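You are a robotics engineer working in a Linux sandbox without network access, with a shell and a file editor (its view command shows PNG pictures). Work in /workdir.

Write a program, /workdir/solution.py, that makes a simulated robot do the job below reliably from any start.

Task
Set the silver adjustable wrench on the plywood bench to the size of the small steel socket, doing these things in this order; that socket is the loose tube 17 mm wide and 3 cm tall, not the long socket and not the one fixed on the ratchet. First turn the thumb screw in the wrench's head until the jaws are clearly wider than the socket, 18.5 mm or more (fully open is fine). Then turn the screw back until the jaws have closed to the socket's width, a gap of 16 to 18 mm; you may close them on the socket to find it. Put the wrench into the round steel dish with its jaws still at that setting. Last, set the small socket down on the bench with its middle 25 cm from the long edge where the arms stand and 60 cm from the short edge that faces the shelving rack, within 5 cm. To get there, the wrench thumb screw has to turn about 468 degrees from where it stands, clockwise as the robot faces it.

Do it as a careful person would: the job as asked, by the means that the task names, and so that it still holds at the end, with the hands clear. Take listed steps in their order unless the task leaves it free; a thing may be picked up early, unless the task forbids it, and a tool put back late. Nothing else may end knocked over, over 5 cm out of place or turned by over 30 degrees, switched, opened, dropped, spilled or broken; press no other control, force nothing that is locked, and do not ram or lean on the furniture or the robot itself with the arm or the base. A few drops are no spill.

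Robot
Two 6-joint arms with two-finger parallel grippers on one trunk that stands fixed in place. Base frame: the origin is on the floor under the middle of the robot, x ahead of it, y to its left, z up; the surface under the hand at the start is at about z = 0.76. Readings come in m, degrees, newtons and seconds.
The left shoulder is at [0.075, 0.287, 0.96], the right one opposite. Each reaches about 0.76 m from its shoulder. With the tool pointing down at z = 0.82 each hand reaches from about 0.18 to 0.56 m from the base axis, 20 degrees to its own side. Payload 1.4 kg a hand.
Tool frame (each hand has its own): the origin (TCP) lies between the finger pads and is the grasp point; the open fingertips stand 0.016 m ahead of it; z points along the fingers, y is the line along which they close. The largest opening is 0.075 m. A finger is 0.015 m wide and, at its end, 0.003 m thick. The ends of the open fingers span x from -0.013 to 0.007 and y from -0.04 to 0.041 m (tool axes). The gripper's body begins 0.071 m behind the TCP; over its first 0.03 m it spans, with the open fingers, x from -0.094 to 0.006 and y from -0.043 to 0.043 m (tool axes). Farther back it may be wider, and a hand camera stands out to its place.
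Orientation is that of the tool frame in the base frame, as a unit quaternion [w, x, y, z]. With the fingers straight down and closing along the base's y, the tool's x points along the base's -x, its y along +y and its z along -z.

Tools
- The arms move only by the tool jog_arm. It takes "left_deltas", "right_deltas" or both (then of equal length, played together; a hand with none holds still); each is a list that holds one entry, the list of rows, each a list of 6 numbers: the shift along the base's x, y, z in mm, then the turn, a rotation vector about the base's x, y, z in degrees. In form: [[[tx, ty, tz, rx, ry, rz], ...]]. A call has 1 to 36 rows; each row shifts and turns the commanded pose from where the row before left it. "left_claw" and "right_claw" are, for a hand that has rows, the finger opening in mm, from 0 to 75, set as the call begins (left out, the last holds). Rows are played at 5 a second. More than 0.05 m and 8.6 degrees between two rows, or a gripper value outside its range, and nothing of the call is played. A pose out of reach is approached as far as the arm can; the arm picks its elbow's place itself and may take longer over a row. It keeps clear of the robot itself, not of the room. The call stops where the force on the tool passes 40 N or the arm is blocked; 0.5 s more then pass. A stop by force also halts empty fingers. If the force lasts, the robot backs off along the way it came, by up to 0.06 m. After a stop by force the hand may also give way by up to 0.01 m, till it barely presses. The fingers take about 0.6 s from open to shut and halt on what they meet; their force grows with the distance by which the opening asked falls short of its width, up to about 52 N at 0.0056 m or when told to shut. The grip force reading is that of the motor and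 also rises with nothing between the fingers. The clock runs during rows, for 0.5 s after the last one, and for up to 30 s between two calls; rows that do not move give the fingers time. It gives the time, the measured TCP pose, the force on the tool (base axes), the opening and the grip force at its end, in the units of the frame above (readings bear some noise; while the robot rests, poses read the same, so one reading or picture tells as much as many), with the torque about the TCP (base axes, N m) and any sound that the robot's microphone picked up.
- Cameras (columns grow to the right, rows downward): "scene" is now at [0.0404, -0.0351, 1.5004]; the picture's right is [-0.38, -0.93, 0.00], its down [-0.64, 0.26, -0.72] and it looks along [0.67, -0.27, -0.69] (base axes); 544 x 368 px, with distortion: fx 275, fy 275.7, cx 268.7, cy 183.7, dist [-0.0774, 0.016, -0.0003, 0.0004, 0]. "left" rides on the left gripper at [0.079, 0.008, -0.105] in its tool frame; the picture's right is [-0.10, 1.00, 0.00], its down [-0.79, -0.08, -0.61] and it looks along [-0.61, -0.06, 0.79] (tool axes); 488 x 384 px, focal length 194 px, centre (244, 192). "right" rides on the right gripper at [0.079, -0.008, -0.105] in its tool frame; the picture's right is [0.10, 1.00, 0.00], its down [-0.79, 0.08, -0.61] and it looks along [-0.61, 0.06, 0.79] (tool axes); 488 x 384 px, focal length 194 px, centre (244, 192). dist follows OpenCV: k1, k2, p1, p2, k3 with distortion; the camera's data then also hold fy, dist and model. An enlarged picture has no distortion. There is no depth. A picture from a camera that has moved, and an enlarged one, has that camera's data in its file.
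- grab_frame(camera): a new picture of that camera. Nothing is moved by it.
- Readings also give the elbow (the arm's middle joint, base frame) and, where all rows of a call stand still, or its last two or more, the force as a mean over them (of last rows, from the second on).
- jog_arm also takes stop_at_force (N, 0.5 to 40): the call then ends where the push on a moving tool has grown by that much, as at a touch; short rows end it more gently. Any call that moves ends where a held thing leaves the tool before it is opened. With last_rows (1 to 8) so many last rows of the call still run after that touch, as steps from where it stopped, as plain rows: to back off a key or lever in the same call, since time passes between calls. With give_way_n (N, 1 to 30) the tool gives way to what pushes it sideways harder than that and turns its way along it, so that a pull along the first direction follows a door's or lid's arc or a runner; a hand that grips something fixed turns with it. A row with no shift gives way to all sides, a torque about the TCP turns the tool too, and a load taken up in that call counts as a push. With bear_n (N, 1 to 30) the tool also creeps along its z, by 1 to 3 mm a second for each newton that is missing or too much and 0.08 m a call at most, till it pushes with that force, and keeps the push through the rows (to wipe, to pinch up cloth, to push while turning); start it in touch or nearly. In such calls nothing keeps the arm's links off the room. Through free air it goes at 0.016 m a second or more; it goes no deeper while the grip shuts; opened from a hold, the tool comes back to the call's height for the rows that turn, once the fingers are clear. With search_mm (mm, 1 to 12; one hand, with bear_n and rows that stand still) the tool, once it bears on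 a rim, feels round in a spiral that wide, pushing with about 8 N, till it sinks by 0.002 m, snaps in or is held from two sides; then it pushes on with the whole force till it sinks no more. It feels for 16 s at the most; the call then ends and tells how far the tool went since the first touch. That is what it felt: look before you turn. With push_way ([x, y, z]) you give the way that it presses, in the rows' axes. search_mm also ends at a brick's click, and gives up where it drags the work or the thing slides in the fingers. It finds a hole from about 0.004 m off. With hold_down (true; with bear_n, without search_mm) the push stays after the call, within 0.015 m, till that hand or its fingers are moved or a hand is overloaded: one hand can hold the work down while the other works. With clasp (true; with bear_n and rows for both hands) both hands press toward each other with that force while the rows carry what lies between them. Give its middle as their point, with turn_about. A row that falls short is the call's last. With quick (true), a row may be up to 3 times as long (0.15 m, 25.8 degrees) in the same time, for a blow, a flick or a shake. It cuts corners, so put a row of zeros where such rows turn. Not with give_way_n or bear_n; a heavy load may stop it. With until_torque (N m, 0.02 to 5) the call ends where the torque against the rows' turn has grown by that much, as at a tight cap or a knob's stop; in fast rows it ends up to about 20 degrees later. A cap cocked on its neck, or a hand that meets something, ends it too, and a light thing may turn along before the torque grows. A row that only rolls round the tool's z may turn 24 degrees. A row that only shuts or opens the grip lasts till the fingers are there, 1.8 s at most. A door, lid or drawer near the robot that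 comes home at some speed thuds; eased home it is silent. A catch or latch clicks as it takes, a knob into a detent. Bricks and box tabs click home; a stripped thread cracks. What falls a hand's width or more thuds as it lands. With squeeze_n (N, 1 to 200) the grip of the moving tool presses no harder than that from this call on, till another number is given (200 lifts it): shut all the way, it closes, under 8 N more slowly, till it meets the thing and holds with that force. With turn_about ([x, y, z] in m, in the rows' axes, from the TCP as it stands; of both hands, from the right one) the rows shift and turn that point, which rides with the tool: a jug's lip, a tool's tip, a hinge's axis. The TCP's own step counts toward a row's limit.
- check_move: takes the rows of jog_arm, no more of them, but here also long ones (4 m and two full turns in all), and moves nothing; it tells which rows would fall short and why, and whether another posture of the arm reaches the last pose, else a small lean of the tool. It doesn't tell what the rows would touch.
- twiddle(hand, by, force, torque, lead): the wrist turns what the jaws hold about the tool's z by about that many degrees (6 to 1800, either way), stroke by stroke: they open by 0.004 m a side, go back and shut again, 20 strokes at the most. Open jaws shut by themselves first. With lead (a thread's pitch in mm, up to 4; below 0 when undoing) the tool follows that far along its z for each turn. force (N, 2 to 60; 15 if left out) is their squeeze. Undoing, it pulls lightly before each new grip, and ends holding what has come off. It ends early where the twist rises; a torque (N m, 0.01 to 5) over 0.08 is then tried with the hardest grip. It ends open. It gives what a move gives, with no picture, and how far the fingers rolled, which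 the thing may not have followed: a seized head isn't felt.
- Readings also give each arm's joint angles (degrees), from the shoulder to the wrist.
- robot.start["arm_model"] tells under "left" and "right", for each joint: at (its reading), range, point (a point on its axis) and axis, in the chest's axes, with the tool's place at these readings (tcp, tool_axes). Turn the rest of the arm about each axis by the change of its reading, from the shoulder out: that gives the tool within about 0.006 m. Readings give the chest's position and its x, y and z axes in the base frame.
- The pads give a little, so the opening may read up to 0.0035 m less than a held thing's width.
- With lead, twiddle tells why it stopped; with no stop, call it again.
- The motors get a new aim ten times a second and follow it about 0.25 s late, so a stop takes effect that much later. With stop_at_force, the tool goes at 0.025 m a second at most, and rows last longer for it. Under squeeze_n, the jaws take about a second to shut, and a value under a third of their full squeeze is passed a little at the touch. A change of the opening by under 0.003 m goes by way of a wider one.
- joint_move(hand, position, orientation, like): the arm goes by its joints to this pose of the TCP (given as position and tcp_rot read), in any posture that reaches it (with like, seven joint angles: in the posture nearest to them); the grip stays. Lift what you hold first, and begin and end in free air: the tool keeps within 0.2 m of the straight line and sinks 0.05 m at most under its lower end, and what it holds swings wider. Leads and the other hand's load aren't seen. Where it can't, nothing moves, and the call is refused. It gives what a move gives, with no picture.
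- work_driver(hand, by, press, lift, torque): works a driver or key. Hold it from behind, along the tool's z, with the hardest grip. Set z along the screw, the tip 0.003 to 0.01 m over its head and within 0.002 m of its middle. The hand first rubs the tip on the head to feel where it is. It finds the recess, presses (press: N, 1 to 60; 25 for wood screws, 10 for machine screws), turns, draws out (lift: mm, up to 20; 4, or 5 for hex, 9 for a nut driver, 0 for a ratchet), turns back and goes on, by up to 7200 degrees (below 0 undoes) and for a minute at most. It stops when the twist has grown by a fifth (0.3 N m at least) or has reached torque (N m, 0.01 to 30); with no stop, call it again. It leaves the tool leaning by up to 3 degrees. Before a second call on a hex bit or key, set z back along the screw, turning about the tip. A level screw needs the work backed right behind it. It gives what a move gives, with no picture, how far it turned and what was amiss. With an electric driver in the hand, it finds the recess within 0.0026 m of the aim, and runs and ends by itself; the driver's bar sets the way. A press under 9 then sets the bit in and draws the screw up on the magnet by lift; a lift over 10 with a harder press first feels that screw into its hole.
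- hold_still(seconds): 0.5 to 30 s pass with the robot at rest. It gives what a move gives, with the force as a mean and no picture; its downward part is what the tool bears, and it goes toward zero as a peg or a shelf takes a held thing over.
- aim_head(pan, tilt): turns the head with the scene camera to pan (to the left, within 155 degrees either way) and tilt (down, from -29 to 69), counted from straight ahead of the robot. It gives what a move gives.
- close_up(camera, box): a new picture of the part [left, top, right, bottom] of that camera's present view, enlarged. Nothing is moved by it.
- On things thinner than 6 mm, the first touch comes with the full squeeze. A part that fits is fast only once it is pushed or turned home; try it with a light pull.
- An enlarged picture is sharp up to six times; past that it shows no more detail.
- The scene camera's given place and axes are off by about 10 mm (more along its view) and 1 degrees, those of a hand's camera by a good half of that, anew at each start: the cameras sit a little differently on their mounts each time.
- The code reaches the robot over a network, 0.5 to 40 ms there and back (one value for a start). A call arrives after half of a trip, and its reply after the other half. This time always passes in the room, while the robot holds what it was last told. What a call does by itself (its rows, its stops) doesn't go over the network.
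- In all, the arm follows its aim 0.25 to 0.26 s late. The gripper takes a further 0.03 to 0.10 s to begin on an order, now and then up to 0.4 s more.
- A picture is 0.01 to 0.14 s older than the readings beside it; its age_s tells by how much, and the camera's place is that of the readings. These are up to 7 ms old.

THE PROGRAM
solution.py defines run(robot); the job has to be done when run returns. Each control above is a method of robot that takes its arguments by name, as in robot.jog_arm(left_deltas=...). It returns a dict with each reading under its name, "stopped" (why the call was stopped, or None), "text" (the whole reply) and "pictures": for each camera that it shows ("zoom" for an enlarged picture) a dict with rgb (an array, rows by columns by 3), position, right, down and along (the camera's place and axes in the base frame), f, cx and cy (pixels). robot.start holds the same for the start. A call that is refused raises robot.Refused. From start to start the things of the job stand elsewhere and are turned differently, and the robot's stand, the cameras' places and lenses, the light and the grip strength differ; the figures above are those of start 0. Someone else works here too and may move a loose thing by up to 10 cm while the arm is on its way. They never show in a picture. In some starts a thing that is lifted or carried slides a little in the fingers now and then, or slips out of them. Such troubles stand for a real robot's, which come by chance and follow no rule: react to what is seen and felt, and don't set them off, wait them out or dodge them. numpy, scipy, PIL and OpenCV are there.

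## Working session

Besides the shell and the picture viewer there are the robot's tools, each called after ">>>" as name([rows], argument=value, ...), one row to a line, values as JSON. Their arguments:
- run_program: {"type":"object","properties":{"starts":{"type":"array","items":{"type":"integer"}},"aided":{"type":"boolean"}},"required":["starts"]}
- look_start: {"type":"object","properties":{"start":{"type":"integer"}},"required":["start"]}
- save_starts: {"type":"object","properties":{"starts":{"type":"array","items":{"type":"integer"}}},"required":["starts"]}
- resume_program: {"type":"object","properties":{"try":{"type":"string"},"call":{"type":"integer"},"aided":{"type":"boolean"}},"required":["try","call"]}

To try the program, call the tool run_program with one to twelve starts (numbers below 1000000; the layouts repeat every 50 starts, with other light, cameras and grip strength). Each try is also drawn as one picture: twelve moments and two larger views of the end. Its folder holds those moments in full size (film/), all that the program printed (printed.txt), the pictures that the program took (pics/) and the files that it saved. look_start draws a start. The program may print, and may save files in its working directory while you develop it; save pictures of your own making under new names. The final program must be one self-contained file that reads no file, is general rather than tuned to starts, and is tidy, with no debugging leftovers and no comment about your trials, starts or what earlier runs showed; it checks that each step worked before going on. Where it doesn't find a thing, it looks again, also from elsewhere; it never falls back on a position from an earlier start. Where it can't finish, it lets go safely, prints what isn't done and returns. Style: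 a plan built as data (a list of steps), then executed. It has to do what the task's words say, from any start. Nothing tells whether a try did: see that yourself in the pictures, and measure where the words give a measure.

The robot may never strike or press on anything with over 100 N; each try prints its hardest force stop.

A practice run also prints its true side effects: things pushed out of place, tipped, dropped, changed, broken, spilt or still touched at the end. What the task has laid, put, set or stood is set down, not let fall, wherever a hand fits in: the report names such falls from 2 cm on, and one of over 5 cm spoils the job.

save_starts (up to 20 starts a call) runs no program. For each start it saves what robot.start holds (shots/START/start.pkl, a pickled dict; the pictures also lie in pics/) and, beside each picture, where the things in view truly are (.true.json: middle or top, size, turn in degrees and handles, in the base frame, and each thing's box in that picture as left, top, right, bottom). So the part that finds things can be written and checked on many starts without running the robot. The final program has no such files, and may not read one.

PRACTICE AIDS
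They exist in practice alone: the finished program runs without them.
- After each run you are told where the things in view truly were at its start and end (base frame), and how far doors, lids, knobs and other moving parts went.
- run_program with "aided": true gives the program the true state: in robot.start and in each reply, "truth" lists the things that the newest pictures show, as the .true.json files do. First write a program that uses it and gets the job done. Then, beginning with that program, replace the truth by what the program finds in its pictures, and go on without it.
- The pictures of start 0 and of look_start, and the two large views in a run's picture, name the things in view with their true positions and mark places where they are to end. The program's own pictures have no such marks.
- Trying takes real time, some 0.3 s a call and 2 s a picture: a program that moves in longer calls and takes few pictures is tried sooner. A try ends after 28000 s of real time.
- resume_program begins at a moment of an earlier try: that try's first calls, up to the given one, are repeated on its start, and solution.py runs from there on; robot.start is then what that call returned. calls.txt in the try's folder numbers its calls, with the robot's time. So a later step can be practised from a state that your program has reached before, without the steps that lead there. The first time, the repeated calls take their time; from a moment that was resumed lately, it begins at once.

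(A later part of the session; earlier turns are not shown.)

```bash
cd /workdir; cat dev/src/c_arm.py dev/src/d_plan.py
```

```text
# ---------------------------------------------------------------- arms

SHOULDER_OUT, UPPER_ARM, FOREARM, ELBOW_KINK, HAND_LINK = 0.020, 0.264, 0.2522, 13.76, 0.0739
WRIST_TO_TCP = np.array([0.044, 0, 0.1664])
# Swing, shoulder, elbow, wrist up and down, wrist sideways, roll.
JOINT_LOW = np.array([-140, -85, 33, -85, -85, -115])
JOINT_HIGH = np.array([140, 115, 170, 85, 85, 115])
JOINT_EASE = np.array([20, 20, 22, 10, 10, 20])     # a joint is at ease this far from its limits
OPEN, SHUT = 0.040, 0.0


class Arm:
    """One arm with its hand camera. Its joints stick, so moves are checked against the readings."""

    def __init__(self, robot, side):
        self.robot, self.side, self.reading = robot, side, robot.start
        points = np.array(robot.start["arm_model"][side]["point"]) + robot.start["chest position"]
        self.base = np.array([*points[0, :2], points[1, 2]])
        self.aim = self.pose
        self.resting_view = View(robot.start["pictures"][side])
        self.stated_mount = self.mount = np.linalg.inv(self.pose) @ self.resting_view.camera
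        self.parked = False
        self.load = None
        self.sag = 0
        self.lag = np.zeros(3)

    @property
    def pose(self):
        pose = frame(self.reading[self.side + "_position"])
        pose[:3, :3] = Rotation.from_quat(np.roll(self.reading[self.side + "_tcp_rot"], -1)).as_matrix()
        return pose

    @property
    def opening(self):
        return self.reading[self.side + "_opening"]

    def joints_for(self, poses):
        """Joint angles for one or many tool poses; out of reach, the elbow comes out straight."""
        flat = poses.reshape(-1, 4, 4)
        wrist = flat[:, :3, 3] - flat[:, :3, :3] @ WRIST_TO_TCP - self.base
        swing = np.arctan2(wrist[:, 1], wrist[:, 0])
        hand = Rotation.from_matrix(flat[:, :3, :3] @ frame(pitch=-90)[:3, :3])
        dip, side, roll = (Rotation.from_rotvec(np.outer(-swing, [0, 0, 1])) * hand).as_euler("YZX").T
        out = np.hypot(wrist[:, 0], wrist[:, 1]) - SHOULDER_OUT - HAND_LINK * np.cos(dip)
        up = wrist[:, 2] + HAND_LINK * np.sin(dip)
        bend = np.arccos(np.clip((out ** 2 + up ** 2 - UPPER_ARM ** 2 - FOREARM ** 2)
                                 / (2 * UPPER_ARM * FOREARM), -1, 1))
        shoulder = np.arctan2(out, up) - np.arctan2(FOREARM * np.sin(bend), UPPER_ARM + FOREARM * np.cos(bend))
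        elbow = bend + np.radians(ELBOW_KINK)
        joints = np.stack([swing, shoulder, elbow, dip - shoulder - elbow + np.pi / 2, side, roll], 1)
        return np.degrees(joints).reshape(*poses.shape[:-2], 6)

    def pose_at(self, joints):
        swing, shoulder, elbow, wrist, side, roll = joints
        return (frame(self.base, swing) @ frame((SHOULDER_OUT, 0, 0), pitch=shoulder - 90)
                @ frame((UPPER_ARM, 0, 0), pitch=elbow - ELBOW_KINK)
                @ frame((FOREARM, 0, 0), pitch=wrist + ELBOW_KINK)
                @ frame((HAND_LINK, 0, 0), side, roll=roll) @ frame(pitch=90) @ frame(WRIST_TO_TCP))

    def ease(self, poses):
        """From 1, with all joints at ease, to below 0 where a pose is out of reach."""
        joints = self.joints_for(poses)
        return np.minimum((np.minimum(joints - JOINT_LOW, JOINT_HIGH - joints) / JOINT_EASE).min(-1), 1)

    def drawn_in(self, pose):
        """That pose, moved toward the shoulder as far as it takes to keep the elbow bent."""
        inward = (self.base - pose[:3, 3]) * [1, 1, 0]
        poses = np.array([frame(part * inward) @ pose for part in np.arange(0, 0.15, 0.01)])
        return poses[(self.joints_for(poses)[:, 2] > JOINT_LOW[2] + 3).argmax()]

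    def play(self, poses, opening=None):
        self.parked = False
        claw = {} if opening is None else {self.side + "_claw": opening / MM}
        for first in range(0, len(poses), 36):
            rows = []
            for pose in poses[first:first + 36]:
                rows.append(np.r_[(pose[:3, 3] - self.aim[:3, 3]) / MM, turn_between(self.aim, pose)].tolist())
                self.aim = pose
            self.reading = self.robot.jog_arm(**{self.side + "_deltas": [rows]}, **claw)
            if self.reading["stopped"]:
                self.aim = self.pose
                raise Setback(f"the {self.side} arm stopped: {self.reading['stopped']}")

    def set_fingers(self, opening):
        self.play([self.aim] * 5, opening)

    def glide(self, *targets, step=0.015):
        """Move in straight lines, by step a row at most."""
        poses = [self.aim]
        for target in targets:
            start = poses[-1]
            shift, turn = target[:3, 3] - start[:3, 3], turn_between(start, target)
            count = int(max(np.linalg.norm(shift) / step, np.linalg.norm(turn) / 6)) + 1
            for part in np.arange(1, count + 1) / count:
                pose = frame(start[:3, 3] + part * shift)
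                pose[:3, :3] = Rotation.from_rotvec(part * turn, degrees=True).as_matrix() @ start[:3, :3]
                poses.append(pose)
        self.play(poses[1:])

    def arc(self, start, end, step):
        """A path on which the joints turn evenly, no lower than a straight one, gentle at its ends."""
        first, last = self.joints_for(start), self.joints_for(end)

        def path(count):
            poses = [start]
            for part in 0.5 - 0.5 * np.cos(np.linspace(0, np.pi, count + 1)[1:-1]):
                poses.append(self.pose_at(first + part * (last - first)))
                poses[-1][2, 3] = start[2, 3] + part * (end[2, 3] - start[2, 3])
            return poses + [end]

        trial = path(12)
        fastest = max(max(np.linalg.norm(b[:3, 3] - a[:3, 3]) / step, np.linalg.norm(turn_between(a, b)) / 7)
                      for a, b in zip(trial, trial[1:]))
        return path(int(12 * fastest) + 2)[1:]

    def travel(self, target, opening=None):
        self.play(self.arc(self.aim, target, 0.04), opening)

    def settle(self, target, slack, tries=6):
        """Shift the aim until the tool reads within slack (tool axes) of the target's place."""
        for _ in range(tries):
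            miss = (target[:3, 3] - self.pose[:3, 3]) @ target[:3, :3]
            if (abs(miss) < slack).all():
                return
            if np.linalg.norm(self.aim[:3, 3] - self.pose[:3, 3]) > 0.022:
                raise Setback(f"something holds the {self.side} hand back")
            self.glide(frame(target[:3, :3] @ np.where(abs(miss) < 0.6 * np.array(slack), 0, miss)) @ self.aim)

    def reach(self, target, slack=3 * MM):
        if self.ease(target) < 0:
            raise Setback(f"the place is out of the {self.side} arm's reach")
        self.glide(target, step=0.01)
        self.settle(target, slack)

    def come_down(self, target):
        """Come to the target from above, allowing for how far the tool has been trailing."""
        aim = frame(self.lag) @ target
        if np.linalg.norm(turn_between(self.aim, aim)) < 4:
            aim[:3, :3] = self.aim[:3, :3]
        above = raised(aim, 0.02)
        self.glide(raised(self.aim, above[2, 3] - self.aim[2, 3]), above, aim, step=0.008)
        self.lag += (target[:3, 3] - self.pose[:3, 3]) / 2

    def touch_down(self):
        """Lower the hand until it, or what it holds, bears lightly on what is under it."""
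        for _ in range(25):
            before = self.pose[2, 3]
            self.glide(raised(self.aim, -4 * MM))
            height = self.pose[2, 3]
            if before - height < 1.2 * MM and height - self.aim[2, 3] > 9 * MM:
                return
        raise Setback("nothing was felt under the hand")

    def park(self):
        """Rise clear of the things and go aside, out of the scene camera's view."""
        if not self.parked:
            self.glide(self.drawn_in(raised(self.aim, max(0, BENCH_Z + 0.105 - self.aim[2, 3]))))
            side = np.sign(self.base[1])
            self.travel(frame((0.17, 0.47 * side, 1.0), 55 * side, 180))
            self.parked = True

    def view(self, points):
        """An enlarged picture that holds these points, and the tool's pose when it was taken."""
        self.resting_view.camera = self.pose @ self.mount
        box = self.resting_view.box_around(points)
        view = View(self.robot.close_up(camera=self.side, box=box)["pictures"]["zoom"])
        tool = view.camera @ np.linalg.inv(self.stated_mount)
        view.camera = tool @ self.mount
        return view, tool

    def sight_fingers(self):
        """Correct the camera's place by where it sees the fingers; tells whether it saw them."""
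        edges = transform(self.pose, finger_outline(self.opening)[:, 0])
        offset = locate_fingers(*self.view(np.r_[edges + 0.012, edges - 0.012]), self.opening)
        if offset is not None:
            self.mount = np.linalg.inv(offset) @ self.mount
        return offset is not None


# ---------------------------------------------------------------- choosing holds and places

LOOK_HEIGHT = 0.07
Obstacle = namedtuple("Obstacle", "centre radius top")
# take is the hold, spun round a round thing to where the hand meets it.
Leg = namedtuple("Leg", "arm take hold end last")


def tip_down(along, yaw, pitch, lean=0):
    """A tool pose whose fingertips stand with their lowest corner on the floor of the frame."""
    corner = 7 * MM * abs(np.sin(np.radians(pitch))) + OPEN / 3 * abs(np.sin(np.radians(lean)))
    return (frame((along, 0, corner), yaw, roll=lean) @ frame(pitch=180 - pitch)
            @ np.linalg.inv(FINGERTIP))


# Tool poses in the thing's frame, each with a cost for how awkward it is.
HOLDS = {
    "wrench": [(HANDLE @ tip_down(along, yaw, pitch, lean),
                (along - 0.032) / 0.015 + (pitch / 20) ** 2 + abs(lean) / 3)
               for along in (0.032, 0.046, 0.060, 0.076) for yaw in (0, 180)
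               for pitch in (-10, 0, 10, 20, 29, 36) for lean in (-10, 0, 10)],
    "socket": [(tip_down(0.012 * np.sin(np.radians(pitch)) - 3 * MM, 0, pitch), (pitch / 20) ** 2)
               for pitch in (0, 10, 20, 28, 35)],
}
GRIP_WIDTH = {"wrench": 14.5 * MM, "socket": 2 * SOCKET_RADIUS}
# Turns that leave a thing the same.
SPINS = {"wrench": np.eye(4)[None], "socket": np.array([frame(yaw=yaw) for yaw in range(0, 360, 15)])}
# The shut fingertip on the screw's crest, its y along the stroke that closes the jaws.
ON_SCREW = SCREW_CREST @ frame(pitch=183) @ np.linalg.inv(FINGERTIP)
# The wrench is longer than the dish is wide: its head goes to the floor, its tail over the rim.
IN_DISH = frame((-0.050, 0, DISH_FLOOR), pitch=-16) @ frame((0.036, 0, 0)) @ np.linalg.inv(HANDLE)


def in_dish(poses):
    return poses[..., 2, 3] > BENCH_Z + DISH_FLOOR


def obstacles(things, *left_out):
    """Upright cylinders round the things."""
    found = []
    for name, pose in things.items():
        if name in left_out:
            continue
        if name == "wrench":
            spine = transform(pose @ HANDLE, [(along, 0, 0.011) for along in np.arange(-0.015, 0.11, 0.03)])
            found += [Obstacle(point[:2], 0.02, point[2]) for point in spine]
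        else:
            rim = SHAPES[name].outline[0]
            found.append(Obstacle(pose[:2, 3], rim[0], BENCH_Z + rim[2]))
    return found


def room(poses, points, around):
    """For each pose, the least distance from these points of it to the obstacles."""
    points = transform(poses, points)
    least = np.ones(points.shape[:-2])
    for centre, radius, top in around:
        aside = np.hypot(points[..., 0] - centre[0], points[..., 1] - centre[1]) - radius
        least = np.minimum(least, np.maximum(aside, points[..., 2] - top).min(-1))
    return least


def footprint(name):
    return pieces(SHAPES[name].outline, 0.01)[:, 0] * [1, 1, 0]


def shortage(have, least, plenty):
    """A cost: nothing where there is plenty, infinite under the least that will do."""
    return np.where(have < least, np.inf, 4 * np.clip((plenty - have) / (plenty - least), 0, 1) ** 2)


def strain(arm, tools, around):
    """The cost of bringing the open hand down to each of these poses."""
    ease = np.minimum(arm.ease(tools), np.minimum(arm.ease(raised(tools, 0.04)), arm.ease(backed(tools, LOOK_HEIGHT))))
    pitch = np.degrees(np.arcsin(np.clip(-tools[..., 2, 0], -1, 1)))
    cost = shortage(ease, 0, 1) + shortage(np.minimum(38 - pitch, pitch + 27), 0, 15) / 2
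    cost[np.isfinite(cost)] += shortage(room(tools[np.isfinite(cost)], hand_points(OPEN), around), 0.006, 0.035)
    return cost


def crowding(name, poses, things, bench):
    """The cost of laying a thing on the bench at each of these poses."""
    from_edge = transform(np.linalg.inv(bench) @ poses, footprint(name))[..., 0].min(-1)
    return (shortage(room(poses, footprint(name), obstacles(things, name)), 0.025, 0.07)
            + shortage(from_edge, 0.03, 0.07))


def first_leg(name, goals, goal_costs, things, bench, arms, failed, held=None):
    """The best way to take a thing to one of the goals, or to a place from which that is possible.

    Takes like those of the failed legs cost more. With held, a leg whose hold has been taken
    already, only the place is chosen anew.
    """
    holds, hold_costs = (np.array(column) for column in zip(*HOLDS[name]))
    takes = SPINS[name][:, None] @ holds
    take_costs = hold_costs + sum(3 * (abs(takes - leg.take).max((-1, -2)) < 0.25) for leg in failed)
    relays = np.array([frame((x, y, BENCH_Z), yaw) for x in np.arange(0.30, 0.52, 0.05)
                       for y in np.arange(-0.15, 0.16, 0.06)
                       for yaw in (range(0, 360, 30) if SHAPES[name].turns else [0])])
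    relay_costs = crowding(name, relays, things, bench)
    ends = np.r_[goals, relays[np.isfinite(relay_costs)]]
    end_costs = np.r_[goal_costs, relay_costs[np.isfinite(relay_costs)]]
    around = obstacles(things, name)

    def put_costs(arm):
        """By end, spin and hold."""
        tools = ends[:, None, None] @ SPINS[name][:, None] @ holds
        return np.where(in_dish(ends)[:, None, None], strain(arm, tools, obstacles(things, name, "dish")),
                        strain(arm, tools, around))

    puts = [put_costs(arm) for arm in arms]
    onward = np.full(len(ends), 100.0)
    for put in (put.min(1) for put in puts):
        finish = (put[:len(goals)] + goal_costs[:, None]).min(0) + hold_costs
        onward = np.minimum(onward, 6 + (put + finish).min(1))
    onward[:len(goals)] = 0
    best, leg = np.inf if held else 100.0, None
    for arm, put in zip(arms, puts):
        if held:
            take = np.where((holds == held.hold).all((1, 2)) & (arm is held.arm), 0, np.inf)[None]
        else:
            take = strain(arm, things[name] @ takes, around) + take_costs
        total = put + take.min(0) + (end_costs + onward)[:, None, None]
        end, spin, hold = np.unravel_index(total.argmin(), total.shape)
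        if total.min() < best:
            best = total.min()
            leg = Leg(arm, takes[take[:, hold].argmin(), hold], holds[hold],
                      ends[end] @ SPINS[name][spin], end < len(goals))
    if leg is None:
        raise Setback(f"neither arm has a way to move the {name}")
    return leg


def work_places(arm):
    """Poses of the wrench in which a stroke over the screw needs only the arm's swing."""
    inward = -np.sign(arm.base[1])
    return np.array([frame((*arm.base[:2], BENCH_Z), inward * swing) @ frame((out, 0, 0))
                     for swing in range(-10, 66, 5) for out in (0.37, 0.40, 0.43, 0.46)])


def suits_stroking(arm, wrench, around):
    outward = transform(np.linalg.inv(level(wrench)), arm.base)[:2] * -1
    return (0.33 < np.linalg.norm(outward) < 0.485 and abs(bearing(outward)) < 17
            and room(wrench, footprint("wrench"), around) > 0.022
            and room(wrench @ ON_SCREW, hand_points(SHUT), around) > 0.015)
```

```bash
cd /workdir; cat dev/src/e_job.py; cat dev/dbg.py; cat dev/build.sh
```

```text
# ---------------------------------------------------------------- the job

HEAD_POSES = ((0, 58), (-14, 54), (14, 62))
SPOTS = [(x, y) for x in (0.36, 0.47, 0.60) for y in (-0.45, -0.26, -0.07, 0.12, 0.31)]
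HOVER = 4.5 * MM                    # the fingertip waits this far above the screw's crest
PRESS = 7.5 * MM                    # and is then aimed this far below it
OPENING, CLOSING = -1, 1            # the way along the wrench's y in which a stroke goes
STROKE_START = {OPENING: 0.0, CLOSING: 0.3 * MM}
STROKE_END = {OPENING: 4.0 * MM, CLOSING: 5.0 * MM}


def over_crest(tool, wrench):
    """Where the fingertip is, seen from the crest of the thumb screw."""
    return (np.linalg.inv(wrench @ SCREW_CREST) @ tool @ FINGERTIP)[:3, 3]


class Job:
    def __init__(self, robot):
        self.robot = robot
        self.arms = [Arm(robot, "left"), Arm(robot, "right")]
        self.scene = self.bench = None
        self.scene_error = np.eye(4)
        self.things = {}
        self.failed_legs = []
        self.wrench_taken = self.wrench_stowed = False
        self.setting = None

    # ------------------------------------------------------------ looking

    def calibrate(self):
        """Find where each hand camera sits, from its picture of the fingers."""
        for arm in self.arms:
            for shift in ((0, 0, 0), (0.05, 0.05, -0.05), (0.03, -0.1, 0), (-0.05, 0.05, 0.03)):
                arm.glide(frame(shift) @ arm.aim)
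                arm.set_fingers(0.06)
                if arm.sight_fingers():
                    break
            else:
                raise Setback(f"the {arm.side} camera does not show its fingers")

    def find_bench(self, head_poses=HEAD_POSES):
        """Find the bench's edges. Its top is level and of known height, which trues the camera."""
        self.park()
        for pan, tilt in head_poses:
            self.robot.aim_head(pan=pan, tilt=tilt)
            self.scene = View(self.robot.grab_frame(camera="scene")["pictures"]["scene"])
            bench = locate_bench(self.scene)
            if bench is not None:
                about_camera = frame(self.scene.camera[:3, 3])
                upright = frame()
                upright[:3, :3] = level(bench)[:3, :3] @ bench[:3, :3].T
                upright = about_camera @ upright @ np.linalg.inv(about_camera)
                self.scene_error = raised(upright, BENCH_Z - (upright @ bench)[2, 3])
                self.bench = self.scene_error @ bench
                return
        raise Setback("the bench's edges were not found")

    def survey(self):
        """Find the things with the scene camera, turning the head if some stay hidden."""
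        self.park()
        for turn in range(len(HEAD_POSES)):
            if turn:
                self.find_bench(HEAD_POSES[turn:])
            missing = self.scan()
            if not missing:
                return
        raise Setback(f"the {missing} was not found")

    def scan(self):
        """Look where each thing last was, then all over the bench's front; tells what is missing."""
        views = {}

        def find(name, *others):
            last = self.things[name][:2, 3] if name in self.things else np.mean(SPOTS, 0)
            for spot in sorted(SPOTS, key=lambda spot: np.linalg.norm(spot - last) - 0.1 * (spot in views)):
                near = frame((*spot, BENCH_Z))
                if spot not in views:
                    views[spot] = self.enlarge(near, 0.21)
                for other in others:
                    views[spot].hide(transform(self.things[other], SHAPES[other].outline), 6 * MM)
                seen = locate(views[spot], name, near, 0.28, height_doubt=1 * MM, strict=True)
                if seen:
                    self.note(name, seen.pose)
                    return True
            return False

        if not find("dish"):
            return "dish"
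        dish = self.things["dish"]
        self.wrench_stowed = self.wrench_taken and detail_in_dish(self.enlarge(dish, 0.1), dish) > 0.01
        if not self.wrench_stowed and not find("wrench", "dish"):
            return "wrench"
        return None if find("socket", "dish", "wrench") else "socket"

    def enlarge(self, near, radius):
        """A close-up by the scene camera, without the floor and the things at the bench's back."""
        box = self.scene.box_around(transform(near, circle(radius, 0)))
        view = View(self.robot.close_up(camera="scene", box=box)["pictures"]["zoom"], self.scene_error)
        view.hide_beyond(self.bench, 0.54)
        return view

    def note(self, name, pose):
        pose = frame((*pose[:2, 3], BENCH_Z), bearing(pose[:3, 0]))
        if name == "dish" and self.wrench_stowed:
            self.things["wrench"] = frame(pose[:3, 3] - self.things[name][:3, 3]) @ self.things["wrench"]
        self.things[name] = pose

    def look(self, arm, name, near, reach):
        """Find a thing near where it is expected, with the hand camera."""
        outline = SHAPES[name].outline
        heights = np.array([0, -6, 8, 16] if name == "wrench" else [0]) * MM    # an outstretched arm sags
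        for margin, step_back in ((reach, 0), (reach + 0.025, 0), (reach + 0.025, 0.025)):
            if step_back:
                arm.glide(backed(arm.aim, step_back))
            points = (outline[:, None] + circle(margin + 5 * MM, 0, 8)).reshape(-1, 3)
            view, tool = arm.view(transform(near, points))
            view.hide_hand(tool, arm.opening)
            view.hide_beyond(self.bench, BENCH_DEPTH)
            seen = locate(view, name, near, margin, 15, heights=heights)
            if seen:
                return seen
        raise Setback(f"the {name} is not where it was")

    def approach(self, arm, name, hold, opening):
        """Come near a thing in two stages, finding it anew at each; gives its pose."""
        pose = self.things[name]
        self.park(but=arm)
        arm.travel(backed(pose @ hold, LOOK_HEIGHT), opening)
        seen = self.look(arm, name, pose, 0.03).pose
        self.agree_with_hand(frame((*(seen[:2, 3] - pose[:2, 3]), 0)))
        arm.reach(backed(seen @ hold, 0.04 if name == "socket" else 0.028))
        return self.look(arm, name, seen, 0.012).pose

    def agree_with_hand(self, shift):
        """Shift all that the scene camera has seen to where the hand camera finds it."""
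        self.scene_error, self.bench = shift @ self.scene_error, shift @ self.bench
        self.things = {name: shift @ pose for name, pose in self.things.items()}

    def look_round(self, arm, name, hold):
        """See what stands near the loaded hand; gives the names of the things seen."""
        under = frame((*arm.pose[:2, 3], BENCH_Z))
        view, tool = arm.view(transform(under, circle(0.15, 0.03)))
        view.hide_hand(tool, arm.opening)
        view.hide_beyond(self.bench, BENCH_DEPTH)
        load = tool @ np.linalg.inv(hold)
        view.hide(transform(load, SHAPES[name].outline[8:15] if name == "wrench" else SHAPES[name].outline), 6 * MM)
        names = []
        for other in ("dish", "socket"):
            seen = locate(view, other, under, 0.16, strict=other == "socket") if other != name else None
            if seen:
                self.note(other, seen.pose)
                names.append(other)
        return names

    # ------------------------------------------------------------ moving things

    def park(self, but=None):
        for arm in self.arms:
            if arm is not but:
                arm.park()

    def pick(self, name, leg):
        arm = leg.arm
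        tool = self.approach(arm, name, leg.take, OPEN) @ leg.take
        arm.reach(raised(tool, 0.015))
        arm.glide(raised(arm.aim, -8 * MM))
        arm.touch_down()
        arm.load = name, leg._replace(end=tool @ np.linalg.inv(leg.hold))
        arm.set_fingers(GRIP_WIDTH[name] + 4 * MM)
        arm.touch_down()
        arm.set_fingers(SHUT)
        arm.sag = max(0, arm.pose[2, 3] - BENCH_Z - leg.hold[2, 3])
        self.check_grip(arm, name)

    def check_grip(self, arm, name):
        if abs(arm.opening - GRIP_WIDTH[name]) > 4.5 * MM:
            raise Setback(f"the {name} is not in the fingers")

    def carry(self, name, leg):
        """Take the load over the leg's end, as low as the things on the way allow."""
        arm, end = leg.arm, leg.end @ leg.hold
        points = np.r_[hand_points(OPEN), transform(np.linalg.inv(leg.hold), footprint(name))]
        start = raised(arm.aim, BENCH_Z + leg.hold[2, 3] - arm.aim[2, 3])
        for height in np.arange(0.025, 0.08, 0.01):
            path = arm.arc(raised(start, height), raised(end, height), 0.025)
            if room(np.array(path), points, obstacles(self.things, name)).min() > 0.026:
                break
        lifted = arm.drawn_in(raised(start, height + arm.sag))
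        arm.glide(lifted, step=0.01)
        arm.settle(lifted, 6 * MM)
        arm.play(arm.arc(arm.aim, arm.drawn_in(raised(end, height + arm.sag)), 0.025))
        self.check_grip(arm, name)

    def set_down(self, name, leg):
        arm = leg.arm
        arm.reach(raised(leg.end @ leg.hold, 0.016 + arm.sag))
        arm.touch_down()
        self.check_grip(arm, name)
        self.release(arm)
        self.things[name] = leg.end

    def release(self, arm):
        arm.set_fingers(OPEN)
        arm.load = None
        arm.glide(raised(arm.aim, 0.05), step=0.01)

    def move(self, name, goals):
        """Take a thing to one of goals(), or as far as one hand can."""
        def choose(held=None):
            return first_leg(name, *goals(), self.things, self.bench, self.arms, self.failed_legs, held)

        leg = choose()
        self.failed_legs.append(leg)
        self.pick(name, leg)
        for _ in range(4):
            leg = choose(leg)
            self.carry(name, leg)
            before = dict(self.things)
            in_sight = self.look_round(leg.arm, name, leg.hold)
            if all(apart(before[other], self.things[other]) < 0.02 for other in in_sight):
                break
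        if in_dish(leg.end):
            if "dish" not in in_sight:
                raise Setback("the dish is not where it was")
            leg = leg._replace(end=frame(self.things["dish"][:3, 3] - before["dish"][:3, 3]) @ leg.end)
        self.set_down(name, leg)
        self.failed_legs.clear()

    def let_go(self):
        """Set whatever a hand still holds down where it came from, and take both hands away."""
        self.setting = None
        for arm in self.arms:
            if arm.load and arm.opening > 0.004:
                name, back = arm.load
                if apart(arm.pose, back.end @ back.hold) > 0.02:
                    self.carry(name, back)
                arm.touch_down()
                self.release(arm)
            arm.load = None
        self.park()

    # ------------------------------------------------------------ the thumb screw

    def lay_out_wrench(self):
        """Lay the wrench where an arm can stroke its screw; gives that arm."""
        def goals():
            places = [work_places(arm) for arm in self.arms]
            costs = [crowding("wrench", poses, self.things, self.bench) + extra
                     + strain(arm, poses @ ON_SCREW, obstacles(self.things, "wrench"))
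                     for arm, poses, extra in zip(self.arms, places, (3, 0))]
            return np.concatenate(places), np.concatenate(costs)

        for _ in range(4):
            self.survey()
            for arm in self.arms[::-1]:
                if suits_stroking(arm, self.things["wrench"], obstacles(self.things, "wrench")):
                    return arm
            self.move("wrench", goals)
        raise Setback("the wrench could not be laid out for turning")

    def inspect(self, arm, wrench):
        """The wrench's pose and gap, seen from just above the screw."""
        for margin in (0.008, 0.02):
            head = np.r_[WRENCH_BODY[WRENCH_BODY[:, 1] < 0.03], transform(HANDLE, [(0.04, 0, 0.008)])]
            view, tool = arm.view(transform(wrench, (head[:, None] + circle(margin, 0, 8)).reshape(-1, 3)))
            view.hide_hand(tool, arm.opening)
            seen = locate(view, "wrench", wrench, margin, 12)
            if seen and seen.gap is not None:
                return seen
        raise Setback("the wrench's jaws are not in sight")

    def feel_for_screw(self):
        """Touch the screw once: the camera judges distance less well than the fingertip does."""
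        arm = self.lay_out_wrench()
        wrench = self.approach(arm, "wrench", ON_SCREW, SHUT)
        arm.reach(raised(wrench @ ON_SCREW, 0.012), np.array([3, 1, 4]) * MM)
        arm.touch_down()
        wrench = self.inspect(arm, wrench).pose
        sight = FINGERTIP[:3, 3] - arm.mount[:3, 3]
        shift = -sight / sight[2] * over_crest(arm.pose, wrench)[2]
        if np.linalg.norm(shift) > 0.012:
            raise Setback("the fingertip did not come down on the screw")
        arm.mount = frame(shift) @ arm.mount
        return arm, frame(arm.pose[:3, :3] @ shift) @ wrench

    def hover(self, arm, wrench):
        """Bring the fingertip just over the screw; gives the wrench as it is seen from there."""
        for _ in range(8):
            arm.come_down(raised(wrench @ ON_SCREW, HOVER))
            seen = self.inspect(arm, wrench)
            wrench = seen.pose
            if (abs(over_crest(arm.pose, wrench) - [0, 0, HOVER]) < np.array([4, 4, 2.7]) * MM).all():
                return seen
        raise Setback("the fingertip does not get over the screw")

    def set_jaws(self, least, most):
        """Roll the screw with the fingertip until the gap lies between least and most."""
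        arm, wrench = self.setting or self.feel_for_screw()
        for _ in range(30):
            wrench, gap = self.hover(arm, wrench)
            self.setting = arm, wrench
            if least <= gap <= most:
                self.note("wrench", wrench)
                return
            if room(wrench, footprint("wrench"), obstacles(self.things, "wrench")) < 0.012:
                raise Setback("the wrench has slid close to another thing")
            self.stroke(arm, wrench, CLOSING if gap > most else OPENING)
        raise Setback("the screw does not follow the fingertip")

    def stroke(self, arm, wrench, way):
        """Set the fingertip lightly on the screw's crest and push it on until it rolls off."""
        def progress():
            return way * over_crest(arm.pose, wrench)[1]

        def push(distance):
            arm.glide(frame(way * distance * wrench[:3, 1]) @ arm.aim, step=2 * MM)

        for _ in range(5):
            if abs(STROKE_START[way] - progress()) < 0.45 * MM:
                break
            push(STROKE_START[way] - progress())
        arm.glide(raised(arm.aim, -over_crest(arm.pose, wrench)[2] - PRESS), step=0.006)
        start, pushed = progress(), 0
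        for distance in np.array([8, 3, 3, 3]) * MM:
            if not -2 * MM < progress() < STROKE_END[way]:
                break
            push(distance)
            pushed += distance
        push(progress() - start - pushed)

    # ------------------------------------------------------------ putting away

    def stow_wrench(self):
        def goals():
            poses = np.array([self.things["dish"] @ frame(yaw=yaw) @ IN_DISH for yaw in range(0, 360, 10)])
            tails = transform(poses @ HANDLE, [(WRENCH_TAIL, 0, 0)])[:, 0, :2]
            return poses, shortage(np.linalg.norm(tails - self.things["socket"][:2, 3], axis=1), 0.03, 0.13)

        self.setting = None
        for _ in range(4):
            self.survey()
            if self.wrench_stowed:
                return
            self.wrench_taken = True
            self.move("wrench", goals)
        raise Setback("the wrench did not get to the dish")

    def place_socket(self, from_long_edge, from_short_edge):
        def spot():
            return self.bench @ frame((from_long_edge, -from_short_edge, 0))

        def goals():
            return spot()[None], np.zeros(1)

        for _ in range(5):
            self.survey()
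            if apart(self.things["socket"], spot()) < 0.022:
                return
            self.move("socket", goals)
        raise Setback("the socket did not get to its place")


# ---------------------------------------------------------------- the plan

Step = namedtuple("Step", "words action arguments")
PLAN = [
    Step("calibrate the hand cameras", Job.calibrate, ()),
    Step("find the bench", Job.find_bench, ()),
    Step("open the jaws", Job.set_jaws, (0.0197, 0.0225)),
    Step("close the jaws to the socket's width", Job.set_jaws, (0.01655, 0.0172)),
    Step("put the wrench into the dish", Job.stow_wrench, ()),
    Step("set the socket down at its place", Job.place_socket, (0.25, 0.60)),
    Step("take the hands away", Job.park, ()),
]
ATTEMPTS = 8


def attempt(words, action, job, *arguments):
    """Tells whether the action went through."""
    try:
        action(job, *arguments)
        return True
    except (Setback, job.robot.Refused) as trouble:
        print(f"Setback while trying to {words}: {trouble}")
        return False


def run(robot):
    job = Job(robot)
    for index, step in enumerate(PLAN):
        for _ in range(ATTEMPTS):
            if attempt(step.words, step.action, job, *step.arguments):
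                break
            any(attempt("let go", Job.let_go, job) for _ in range(3))
        else:
            print("Not done: " + "; ".join(left.words for left in PLAN[index:]))
            return
    print("Done.")


# ================= development logging (not part of the final program)
import pickle, traceback
np.set_printoptions(precision=1, suppress=True, linewidth=200)
class _D: last = None; truth = {}; shots = []; clock = 0; raw = []; keep = True; vary = False
class _Robot:
    def __init__(s, r):
        s._r = r; s.start = dict(r.start); s.Refused = r.Refused; s.n = 0
        s._take(r.start)
    def _take(s, o):
        for t in o.get('truth') or []: _D.truth[t['name']] = t
        _D.clock = o.get('clock', _D.clock)
    def __getattr__(s, k):
        f = getattr(s._r, k)
        def g(**a):
            o = f(**a); s._take(o); s.n += 1; _D.n = s.n
            if k == 'jog_arm':
                ex = [l for l in o['text'].split('\n') if l and not l.startswith(('clock', 'left_', 'right_', 'chest', 'head', 'left joints', 'right joints'))]
                ex = [l for l in ex if not l.startswith(('stops so', 'stopped in'))]
                if o['stopped'] or ex or max(np.linalg.norm(o[q + '_contact_force']) for q in ('left', 'right')) > 22: _p('>>', o['stopped'], ex, o['left_contact_force'], o['right_contact_force'], o['left_joint angles'], o['right_joint angles'])
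            return o
        return g
_LOG = []
def _p(*a): _LOG.append(' '.join([f'{_D.clock:6.1f} #{getattr(_D, "n", 0)}'] + [str(x) for x in a]))
_print = print
def print(*a):
    _p('PRINT', *a); _print(f'{_D.clock:.0f}', *a)
def _true(name):
    t = _D.truth.get({'wrench': 'adjustable wrench', 'dish': 'steel parts dish', 'socket': 'small 7/16 inch socket'}[name])
    if t is None: return None
    if name == 'wrench': return frame([*t['centre'][:2], BENCH_Z], t['yaw']) @ frame((0.039, 0.001, 0), 115)
    return frame([*t['centre'][:2], BENCH_Z])
def _tgap():
    t = _D.truth.get('wrench thumb screw')
    return float('nan') if t is None else t['now'] * 3.4 / 360
_vi = View.__init__
def _vinit(s, picture, correction=np.eye(4)):
    _vi(s, picture, correction); s.rgb = picture['rgb']; s.pic = picture
View.__init__ = _vinit
_fo = fit_outline
def fit_outline(view, image, outline, *a):
    f = _fo(view, image, outline, *a)
    if _D.last is None or f.on_edge.sum() > _D.last[0].on_edge.sum(): _D.last = (f, outline(f.values).mean(1))
    return f
def _shot(view, label):
    im = np.ascontiguousarray(view.rgb[..., ::-1]).copy()
    if _D.last:
        f, P = _D.last
        for u, g, s in zip(view.project(P), f.on_edge, f.seen):
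            if abs(u).max() < 3000: cv2.circle(im, tuple(int(k) for k in np.round(u * 8)), 6, (0, 200, 0) if g else (0, 0, 255) if s else (255, 0, 0), -1, cv2.LINE_AA, 3)
    cv2.putText(im, f'{_D.clock:.0f} {label}', (5, 20), 0, 0.6, (0, 0, 255), 2)
    _D.shots.append((label, cv2.imencode('.jpg', im, [1, 88])[1]))
_lo = locate
def locate(view, name, near, reach, *a, **k):
    _D.last = None
    r = _lo(view, name, near, reach, *a, **k); t = _true(name); f = _D.last and _D.last[0]
    who = sys._getframe(1).f_code.co_name.replace('find', 'scan')
    q = f'{f.seen.mean():.2f} {share(f):.2f}' if f else '-'
    if r is None:
        if who != 'look_round': _p(who, name, 'NOT FOUND', q)
    else:
        d = '' if t is None else f'err {(r.pose[:3,3]-t[:3,3])*1000}' + (f' yaw {(bearing(r.pose[:3,0])-bearing(t[:3,0])+180)%360-180:.1f}' if name == 'wrench' else '')
        _p(who, name, q, r.pose[:3, 3] * 1000, d, (f'gap {r.gap*1000:.2f} true {_tgap():.2f}' if r.gap else ''))
    if r is not None or who != 'look_round': _shot(view, f'{who} {name} {q}' + ('' if r else ' NO'))
    if who in ('look', 'inspect', 'look_round') and (r is None or _D.keep): _D.raw.append((who, name, view.pic, view.camera, view.clear.astype(np.uint8), near, reach, _tgap()))
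    return r
import sys
_sf = Arm.sight_fingers
def _sfw(s, *a):
    r = _sf(s, *a); _p('fingers', s.side, r, (np.linalg.inv(s.stated_mount) @ s.mount)[:3, 3] * 1000); return r
Arm.sight_fingers = _sfw
_fl = first_leg
def first_leg(name, *a):
    l = _fl(name, *a); A = a[2][name] @ l.take; B = l.end @ l.hold
    _p('leg', name, l.arm.side, A[:3, 3] * 1000, f'p{np.degrees(np.arcsin(-A[2,0])):.0f} y{bearing(-A[:3,0]):.0f} ->', B[:3, 3] * 1000, f'p{np.degrees(np.arcsin(-B[2,0])):.0f} y{bearing(-B[:3,0]):.0f}', 'last' if l.last else 'VIA', f'lean {np.degrees(np.arcsin(A[2,1])):.0f} along {(np.linalg.inv(HANDLE) @ l.hold @ FINGERTIP)[0,3]*1000:.0f}' if name == 'wrench' else ''); return l
_gl = Arm.glide
def _glw(s, *t, **k):
    _gl(s, *t, **k); who = sys._getframe(1).f_code.co_name
    if getattr(_D, 'crest', None) is not None:
        _D.trace.append((who, over_crest(s.aim, _D.crest) * 1000, over_crest(s.pose, _D.crest) * 1000, _tgap() * 360 / 3.4, s.reading[s.side + '_contact_force'][2]))
    elif who == 'touch_down': _D.td.append(f'{(s.aim[2,3]-BENCH_Z)*1000:.1f}>{(s.pose[2,3]-BENCH_Z)*1000:.1f}')
Arm.glide = _glw
_td = Arm.touch_down
def _tdw(s):
    _D.td = [f'{(s.aim[2,3]-BENCH_Z)*1000:.1f}>{(s.pose[2,3]-BENCH_Z)*1000:.1f}']
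    try: _td(s)
    finally: _p('touch', ' '.join(_D.td), s.reading[s.side + '_contact_force'])
Arm.touch_down = _tdw
_se = Arm.set_fingers
def _sew(s, o):
    _se(s, o); _p('fingers to', o, s.opening, 'at', s.pose[:3, 3] * 1000, 'aim', (s.aim[:3, 3] - s.pose[:3, 3]) * 1000)
Arm.set_fingers = _sew
_st = Job.stroke
_D.rec = []; _rng = np.random.default_rng()
def _stw(s, arm, wrench, way):
    global PRESS
    if _D.vary: PRESS = _rng.choice([7.5, 9, 11, 13]) * MM
    _D.crest = wrench; _D.trace = []; a0 = _tgap() * 360 / 3.4; h = over_crest(arm.pose, wrench) * 1000
    try: return _st(s, arm, wrench, way)
    finally:
        _D.crest = None; T = _D.trace; i = [t[0] for t in T].index('stroke') if any(t[0] == 'stroke' for t in T) else 0
        if T:
            _D.rec.append(dict(side=arm.side, way=way, press=PRESS, hover=h, T=T, i=i, a0=a0))
            _p('  stroke', way, f'p{PRESS*1000:.0f} hover', h, i, 'land', T[i][2], f'Fz {T[i][4]:.1f} y', np.array([way * t[2][1] for t in T[i + 1:]]), 'turn', np.array([-way * (t[3] - a0) for t in T[i:]]).round())
Job.stroke = _stw
_fs = Job.feel_for_screw
def _fsw(s):
    m = [a.mount.copy() for a in s.arms]; r = _fs(s); _p('feel', r[0].side, (r[0].mount - m[s.arms.index(r[0])])[:3, 3] * 1000); return r
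Job.feel_for_screw = _fsw
_sd = Job.set_down
def _sdw(s, name, leg):
    _sd(s, name, leg)
    if leg.end[2, 3] > BENCH_Z + DISH_FLOOR:
        view, tool = leg.arm.view(transform(s.things['dish'], circle(0.1, 0.03))); view.hide_hand(tool, leg.arm.opening)
        _D.last = None; _shot(view, 'indish'); _D.raw.append(('indish', name, view.pic, view.camera, view.clear.astype(np.uint8), leg.end, 0, _tgap()))
Job.set_down = _sdw
_cd = Arm.come_down
def _cdw(s, target):
    _cd(s, target); _p('   down miss', (s.pose[:3, 3] - target[:3, 3]) * 1000, 'lag', s.lag * 1000, s.reading[s.side + '_contact_force'])
Arm.come_down = _cdw
_dd = detail_in_dish
def detail_in_dish(view, dish):
    r = _dd(view, dish); _p('detail', f'{r:.4f}'); _D.raw.append(('detail', 'dish', view.pic, view.camera, view.clear.astype(np.uint8), dish, 0, _D.truth.get('adjustable wrench', {}).get('centre'))); return r
_sv = Job.survey
def _svw(s):
    _sv(s)
    if not s.wrench_taken and not getattr(_D, 'once', 0): _D.once = 1; detail_in_dish(s.enlarge(s.things['dish'], 0.1), s.things['dish'])
Job.survey = _svw
_run = run
def run(robot):
    try: _run(_Robot(robot))
    except Exception: print(traceback.format_exc())
    finally:
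        _p('end', {k: {a: b for a, b in v.items() if a in ('centre', 'tilt', 'now', 'foot_top_z')} for k, v in _D.truth.items() if 'wrench' in k or 'dish' in k or 'small' in k})
        pickle.dump(_D.rec, open('rec.pkl', 'wb'))
        open('log.txt', 'w').write('\n'.join(_LOG) + '\n')
        pickle.dump((_D.shots, _D.raw), open('shots.pkl', 'wb'))
#!/bin/bash
cd /workdir
cat dev/src/[a-y]_*.py > solution.py
[ "$1" = final ] || cat dev/dbg.py >> solution.py
python3 -m py_compile solution.py && wc -l solution.py
```

```bash
cd /workdir; grep -n "" runs/019_start155/log.txt | cut -c1-260 | head -60; echo; ls runs/019_start155
```

```text
1:   2.5 #2 fingers to 0.06 0.0603 at [306.8 136.2 994.7] aim [-0.1 -0.2  0. ]
2:   2.5 #3 fingers left True [-0.3 -0.3  3.2]
3:   5.2 #5 fingers to 0.06 0.06 at [ 294.4 -156.3  993.4] aim [-0.1  0.   0. ]
4:   5.2 #6 fingers right True [ 4.4 -6.4  8.1]
5:  15.8 #13 scan dish 1.00 0.99 [ 466.4 -181.8  760.2] err [15.4  8.2  0.2] 
6:  15.8 #13 scan wrench 1.00 0.88 [649.1   2.2 760.2] err [14.1 10.   0.2] yaw 1.1 gap 15.87 true 15.65
7:  15.8 #13 scan socket 1.00 1.00 [525.9 -12.5 760. ] err [15.9  8.5 -0. ] 
8:  15.8 #14 detail 0.0014
9:  15.8 #14 leg wrench left [615.4  80.  779. ] p29 y-75 -> [391.2  29.  779. ] p29 y-84 last lean 10 along 76
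10:  24.1 #16 look wrench 0.90 0.79 [650.4 -37.9 761. ] err [ 15.4 -30.2   1. ] yaw 3.4 gap 20.53 true 15.65
11:  27.5 #19 look wrench 0.87 0.87 [640.7 -30.  771. ] err [  5.7 -22.2  11. ] yaw 3.8 gap 16.38 true 15.65
12:  30.9 #23 touch 29.3>33.4 25.3>33.3 21.3>33.0 [7.5, -3.3, 4.7]
13:  32.6 #24 fingers to 0.018500000000000003 0.0182 at [603.8  45.1 793.2] aim [ -1.5   2.  -11.9]
14:  34.1 #26 touch 21.3>33.2 17.3>30.9 13.3>30.4 [-1.1, 0.1, 4.3]
15:  35.9 #27 fingers to 0.0 0.0155 at [605.   44.3 790.8] aim [ -2.7   2.8 -17.5]
16:  35.9 #27 leg wrench left [616.8  39.8 779. ] p29 y-75 -> [391.2  29.  779. ] p29 y-84 last lean 10 along 76
17:  39.3 #28 PRINT Setback while trying to open the jaws: something holds the left hand back
18:  52.0 #45 touch 85.8>64.8 81.8>65.3 77.8>65.6 73.8>62.2 69.8>58.6 65.8>58.2 61.8>57.0 57.8>53.6 53.8>53.9 49.8>51.4 45.8>47.3 41.8>42.6 37.8>39.4 33.8>35.0 29.8>33.3 25.8>33.4 21.8>31.8 17.8>31.1 [-0.8, -0.4, 2.9]
19:  53.7 #46 fingers to 0.04 0.0404 at [612.9  46.8 794.5] aim [-10.6   0.3 -16.7]
20:  63.5 #50 scan dish 1.00 0.97 [ 467.5 -222.1  760.2] err [ 16.5 -32.1   0.2] 
21:  63.5 #51 scan wrench 1.00 0.97 [651.5 -37.2 760.3] err [ 14.9 -30.7   0.3] yaw 1.0 gap 16.27 true 15.65
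22:  63.5 #51 scan socket 1.00 1.00 [527.1 -52.7 760. ] err [ 17.1 -31.7  -0. ] 
23:  63.5 #51 leg wrench left [616.4  41.6 778.6] p35 y-76 -> [391.1  30.6 778.6] p35 y-86 last lean 10 along 76
24:  72.5 #53 look wrench 1.00 0.85 [639.9 -18.6 776.1] err [  3.3 -12.1  16.1] yaw 2.6 gap 16.19 true 15.65
25:  75.6 #57 look wrench 1.00 0.88 [637.7 -18.1 778.1] err [  1.  -11.6  18.1] yaw 2.8 gap 15.86 true 15.65
26:  80.3 #62 touch 28.7>38.0 24.7>33.4 20.7>33.1 [-1.6, 2.5, 3.4]
27:  82.0 #63 fingers to 0.018500000000000003 0.0183 at [599.5  60.  793.1] aim [ -2.6  -0.7 -12.4]
28:  83.5 #65 touch 20.7>33.1 16.7>30.9 12.7>30.5 [-6.6, 2.6, 4.7]
29:  85.3 #66 fingers to 0.0 0.0158 at [600.8  58.7 790.8] aim [ -3.9   0.6 -18.1]
30:  85.3 #66 leg wrench left [604.7  60.2 778.6] p35 y-76 -> [391.1  30.6 778.6] p35 y-86 last lean 10 along 76
31:  88.5 #67 PRINT Setback while trying to open the jaws: something holds the left hand back
32: 101.1 #84 touch 85.8>64.4 81.8>63.7 77.8>64.1 73.8>64.6 69.8>62.0 65.8>61.7 61.8>60.5 57.8>57.6 53.8>53.4 49.8>49.7 45.8>45.8 41.8>42.6 37.8>37.9 33.8>35.9 29.8>35.0 25.8>33.9 21.8>32.5 17.8>31.7 [-1.1, 0.7, 3.9]
33: 102.8 #85 fingers to 0.04 0.0394 at [603.8  59.3 793.7] aim [ -6.9  -0.  -15.9]
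34: 112.4 #89 scan dish 1.00 0.97 [ 455.8 -203.5  760.2] err [  4.8 -13.5   0.2] 
35: 112.4 #90 scan wrench 1.00 0.97 [641.4 -18.9 760.4] err [  4.4 -11.2   0.4] yaw 1.7 gap 16.31 true 15.65
36: 112.4 #90 scan socket 1.00 1.00 [515.4 -33.9 760. ] err [  5.4 -12.9  -0. ] 
37: 112.4 #90 leg wrench left [606.9  58.5 779. ] p29 y-75 -> [391.2  29.  779. ] p29 y-84 last lean 10 along 76
38: 120.7 #92 look wrench 0.94 0.87 [643.2 -18.6 775.6] err [  6.2 -10.8  15.6] yaw 3.4 gap 16.16 true 15.65
39: 123.2 #95 look wrench 1.00 0.84 [639.5 -18.5 776.2] err [  2.5 -10.7  16.2] yaw 3.4 gap 16.14 true 15.65
40: 128.4 #101 touch 31.5>40.9 27.5>35.9 23.5>32.6 19.5>32.2 [-1.2, 0.2, 4.2]
41: 130.1 #102 fingers to 0.018500000000000003 0.0188 at [602.2  57.5 790.4] aim [ -2.4   0.3 -10.9]
42: 130.9 #103 touch 19.5>30.4 15.5>30.3 [0.6, 0.6, 2.7]
43: 132.7 #104 fingers to 0.0 0.016 at [604.2  56.2 790.4] aim [ -4.4   1.6 -14.9]
44: 132.7 #104 leg wrench left [608.7  58.8 779. ] p29 y-75 -> [391.2  29.  779. ] p29 y-84 last lean 10 along 76
45: 135.7 #105 PRINT Setback while trying to open the jaws: something holds the left hand back
46: 147.6 #121 touch 85.4>63.7 81.4>62.7 77.4>61.4 73.4>59.3 69.4>55.6 65.4>54.1 61.4>54.1 57.4>52.1 53.4>49.7 49.4>49.0 45.4>46.6 41.4>43.0 37.4>38.6 33.4>34.7 29.4>33.9 25.4>32.7 21.4>31.9 [0.1, 1.2, 1.6]
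47: 149.3 #122 fingers to 0.04 0.0398 at [603.7  57.9 793. ] aim [ -3.9  -0.1 -11.6]
48: 158.8 #126 scan dish 1.00 0.98 [ 457.6 -203.2  760.2] err [  6.6 -13.2   0.2] 
49: 158.8 #127 scan wrench 1.00 0.97 [642.8 -18.1 760.4] err [  5.8 -11.3   0.4] yaw 2.3 gap 16.16 true 15.65
50: 158.8 #127 scan socket 1.00 1.00 [517.3 -33.5 760. ] err [  7.3 -12.5  -0. ] 
51: 158.8 #127 leg wrench left [607.6  59.  779. ] p29 y-74 -> [391.2  29.  779. ] p29 y-84 last lean 10 along 76
52: 167.2 #129 look wrench 0.93 0.91 [642.8 -18.5 775.3] err [  5.8 -11.7  15.3] yaw 3.6 gap 15.93 true 15.65
53: 169.9 #132 look wrench 1.00 0.85 [639.  -18.5 775.9] err [  2.  -11.7  15.9] yaw 3.6 gap 16.29 true 15.65
54: 175.1 #138 touch 30.0>40.4 26.0>35.1 22.0>32.3 18.0>32.2 [-0.3, 0.5, 4.3]
55: 176.8 #139 fingers to 0.018500000000000003 0.0187 at [601.6  57.8 790.6] aim [ -3.2  -0.2 -12.6]
56: 177.5 #140 touch 18.0>30.6 14.0>29.8 [-0.7, 1.1, 5.8]
57: 179.3 #141 fingers to 0.0 0.0158 at [601.7  57.5 789.9] aim [ -3.3   0.1 -15.9]
58: 179.3 #141 leg wrench left [607.6  58.6 779. ] p29 y-74 -> [391.2  29.  779. ] p29 y-84 last lean 10 along 76
59: 182.5 #142 PRINT Setback while trying to open the jaws: something holds the left hand back
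60: 195.2 #159 touch 84.9>64.0 80.9>63.5 76.9>63.7 72.9>58.9 68.9>60.0 64.9>56.3 60.9>54.7 56.9>53.0 52.9>50.7 48.9>47.4 44.9>46.1 40.9>40.5 36.9>37.2 32.9>34.3 28.9>33.8 24.9>32.9 20.9>31.7 16.9>30.7 [4.3, -2.4, 2.1]

calls.txt
film
film.png
log.txt
pics
printed.txt
rec.pkl
shots.pkl
solution.py
```

```bash
cd /workdir; grep -v "stroke\|down miss\|inspect" runs/019_start255/log.txt | cut -c1-280 | tail -50
```

```text
 414.0 #584 scan socket NOT FOUND 1.00 0.60
 414.0 #585 scan socket NOT FOUND 1.00 0.60
 414.0 #586 scan socket NOT FOUND 1.00 0.65
 414.0 #587 scan socket NOT FOUND 1.00 0.58
 414.0 #588 scan socket NOT FOUND 0.94 0.11
 414.0 #589 scan socket NOT FOUND 0.90 0.09
 414.0 #590 scan socket NOT FOUND 0.58 0.04
 414.0 #590 scan socket NOT FOUND 1.00 0.69
 414.0 #591 scan socket NOT FOUND 1.00 0.65
 414.0 #592 scan socket NOT FOUND 1.00 0.65
 414.0 #593 scan socket NOT FOUND 1.00 0.65
 414.0 #594 scan socket NOT FOUND 1.00 0.65
 414.0 #595 scan socket NOT FOUND 0.88 0.48
 418.6 #598 scan dish 1.00 0.97 [ 450.  -172.9  760.3] err [-1.  17.1  0.3] 
 418.6 #599 detail 0.0644
 418.6 #600 scan socket NOT FOUND 1.00 0.48
 418.6 #601 scan socket NOT FOUND 1.00 0.52
 418.6 #602 scan socket NOT FOUND 1.00 0.52
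 418.6 #603 scan socket NOT FOUND 1.00 0.46
 418.6 #604 scan socket NOT FOUND 1.00 0.56
 418.6 #605 scan socket NOT FOUND 1.00 0.56
 418.6 #606 scan socket NOT FOUND 0.94 0.09
 418.6 #607 scan socket NOT FOUND 0.52 0.08
 418.6 #608 scan socket NOT FOUND 1.00 0.21
 418.6 #608 scan socket NOT FOUND 0.71 0.82
 418.6 #609 scan socket NOT FOUND 1.00 0.60
 418.6 #610 scan socket NOT FOUND 0.46 0.05
 418.6 #611 scan socket NOT FOUND 1.00 0.62
 418.6 #612 scan socket NOT FOUND 0.69 0.39
 418.6 #613 scan socket NOT FOUND 0.75 0.39
 421.6 #616 scan dish 1.00 0.95 [ 445.5 -175.6  760.1] err [-5.5 14.4  0.1] 
 421.6 #617 detail 0.0624
 421.6 #618 scan socket NOT FOUND 1.00 0.46
 421.6 #619 scan socket NOT FOUND 1.00 0.54
 421.6 #620 scan socket NOT FOUND 1.00 0.54
 421.6 #621 scan socket NOT FOUND 1.00 0.60
 421.6 #622 scan socket NOT FOUND 1.00 0.58
 421.6 #623 scan socket NOT FOUND 1.00 0.56
 421.6 #624 scan socket NOT FOUND 0.98 0.13
 421.6 #625 scan socket NOT FOUND 0.98 0.13
 421.6 #626 scan socket NOT FOUND 0.60 0.07
 421.6 #626 scan socket NOT FOUND 1.00 0.62
 421.6 #627 scan socket NOT FOUND 1.00 0.67
 421.6 #628 scan socket NOT FOUND 1.00 0.69
 421.6 #629 scan socket NOT FOUND 1.00 0.65
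 421.6 #630 scan socket NOT FOUND 1.00 0.65
 421.6 #631 scan socket NOT FOUND 1.00 0.40
 421.6 #631 PRINT Setback while trying to set the socket down at its place: the socket was not found
 421.6 #631 PRINT Not done: set the socket down at its place; take the hands away
 421.6 #631 end {'adjustable wrench': {'centre': [0.477, -0.188, 0.795], 'tilt': 14, 'foot_top_z': [0.771, 0.818]}, 'steel parts dish': {'centre': [0.451, -0.19, 0.781], 'tilt': 0, 'foot_top_z': [0.76, 0.802]}, 'small 7/16 inch socket': {'centre': [0.52, 0.216, 0.769], 'tilt': 90
```

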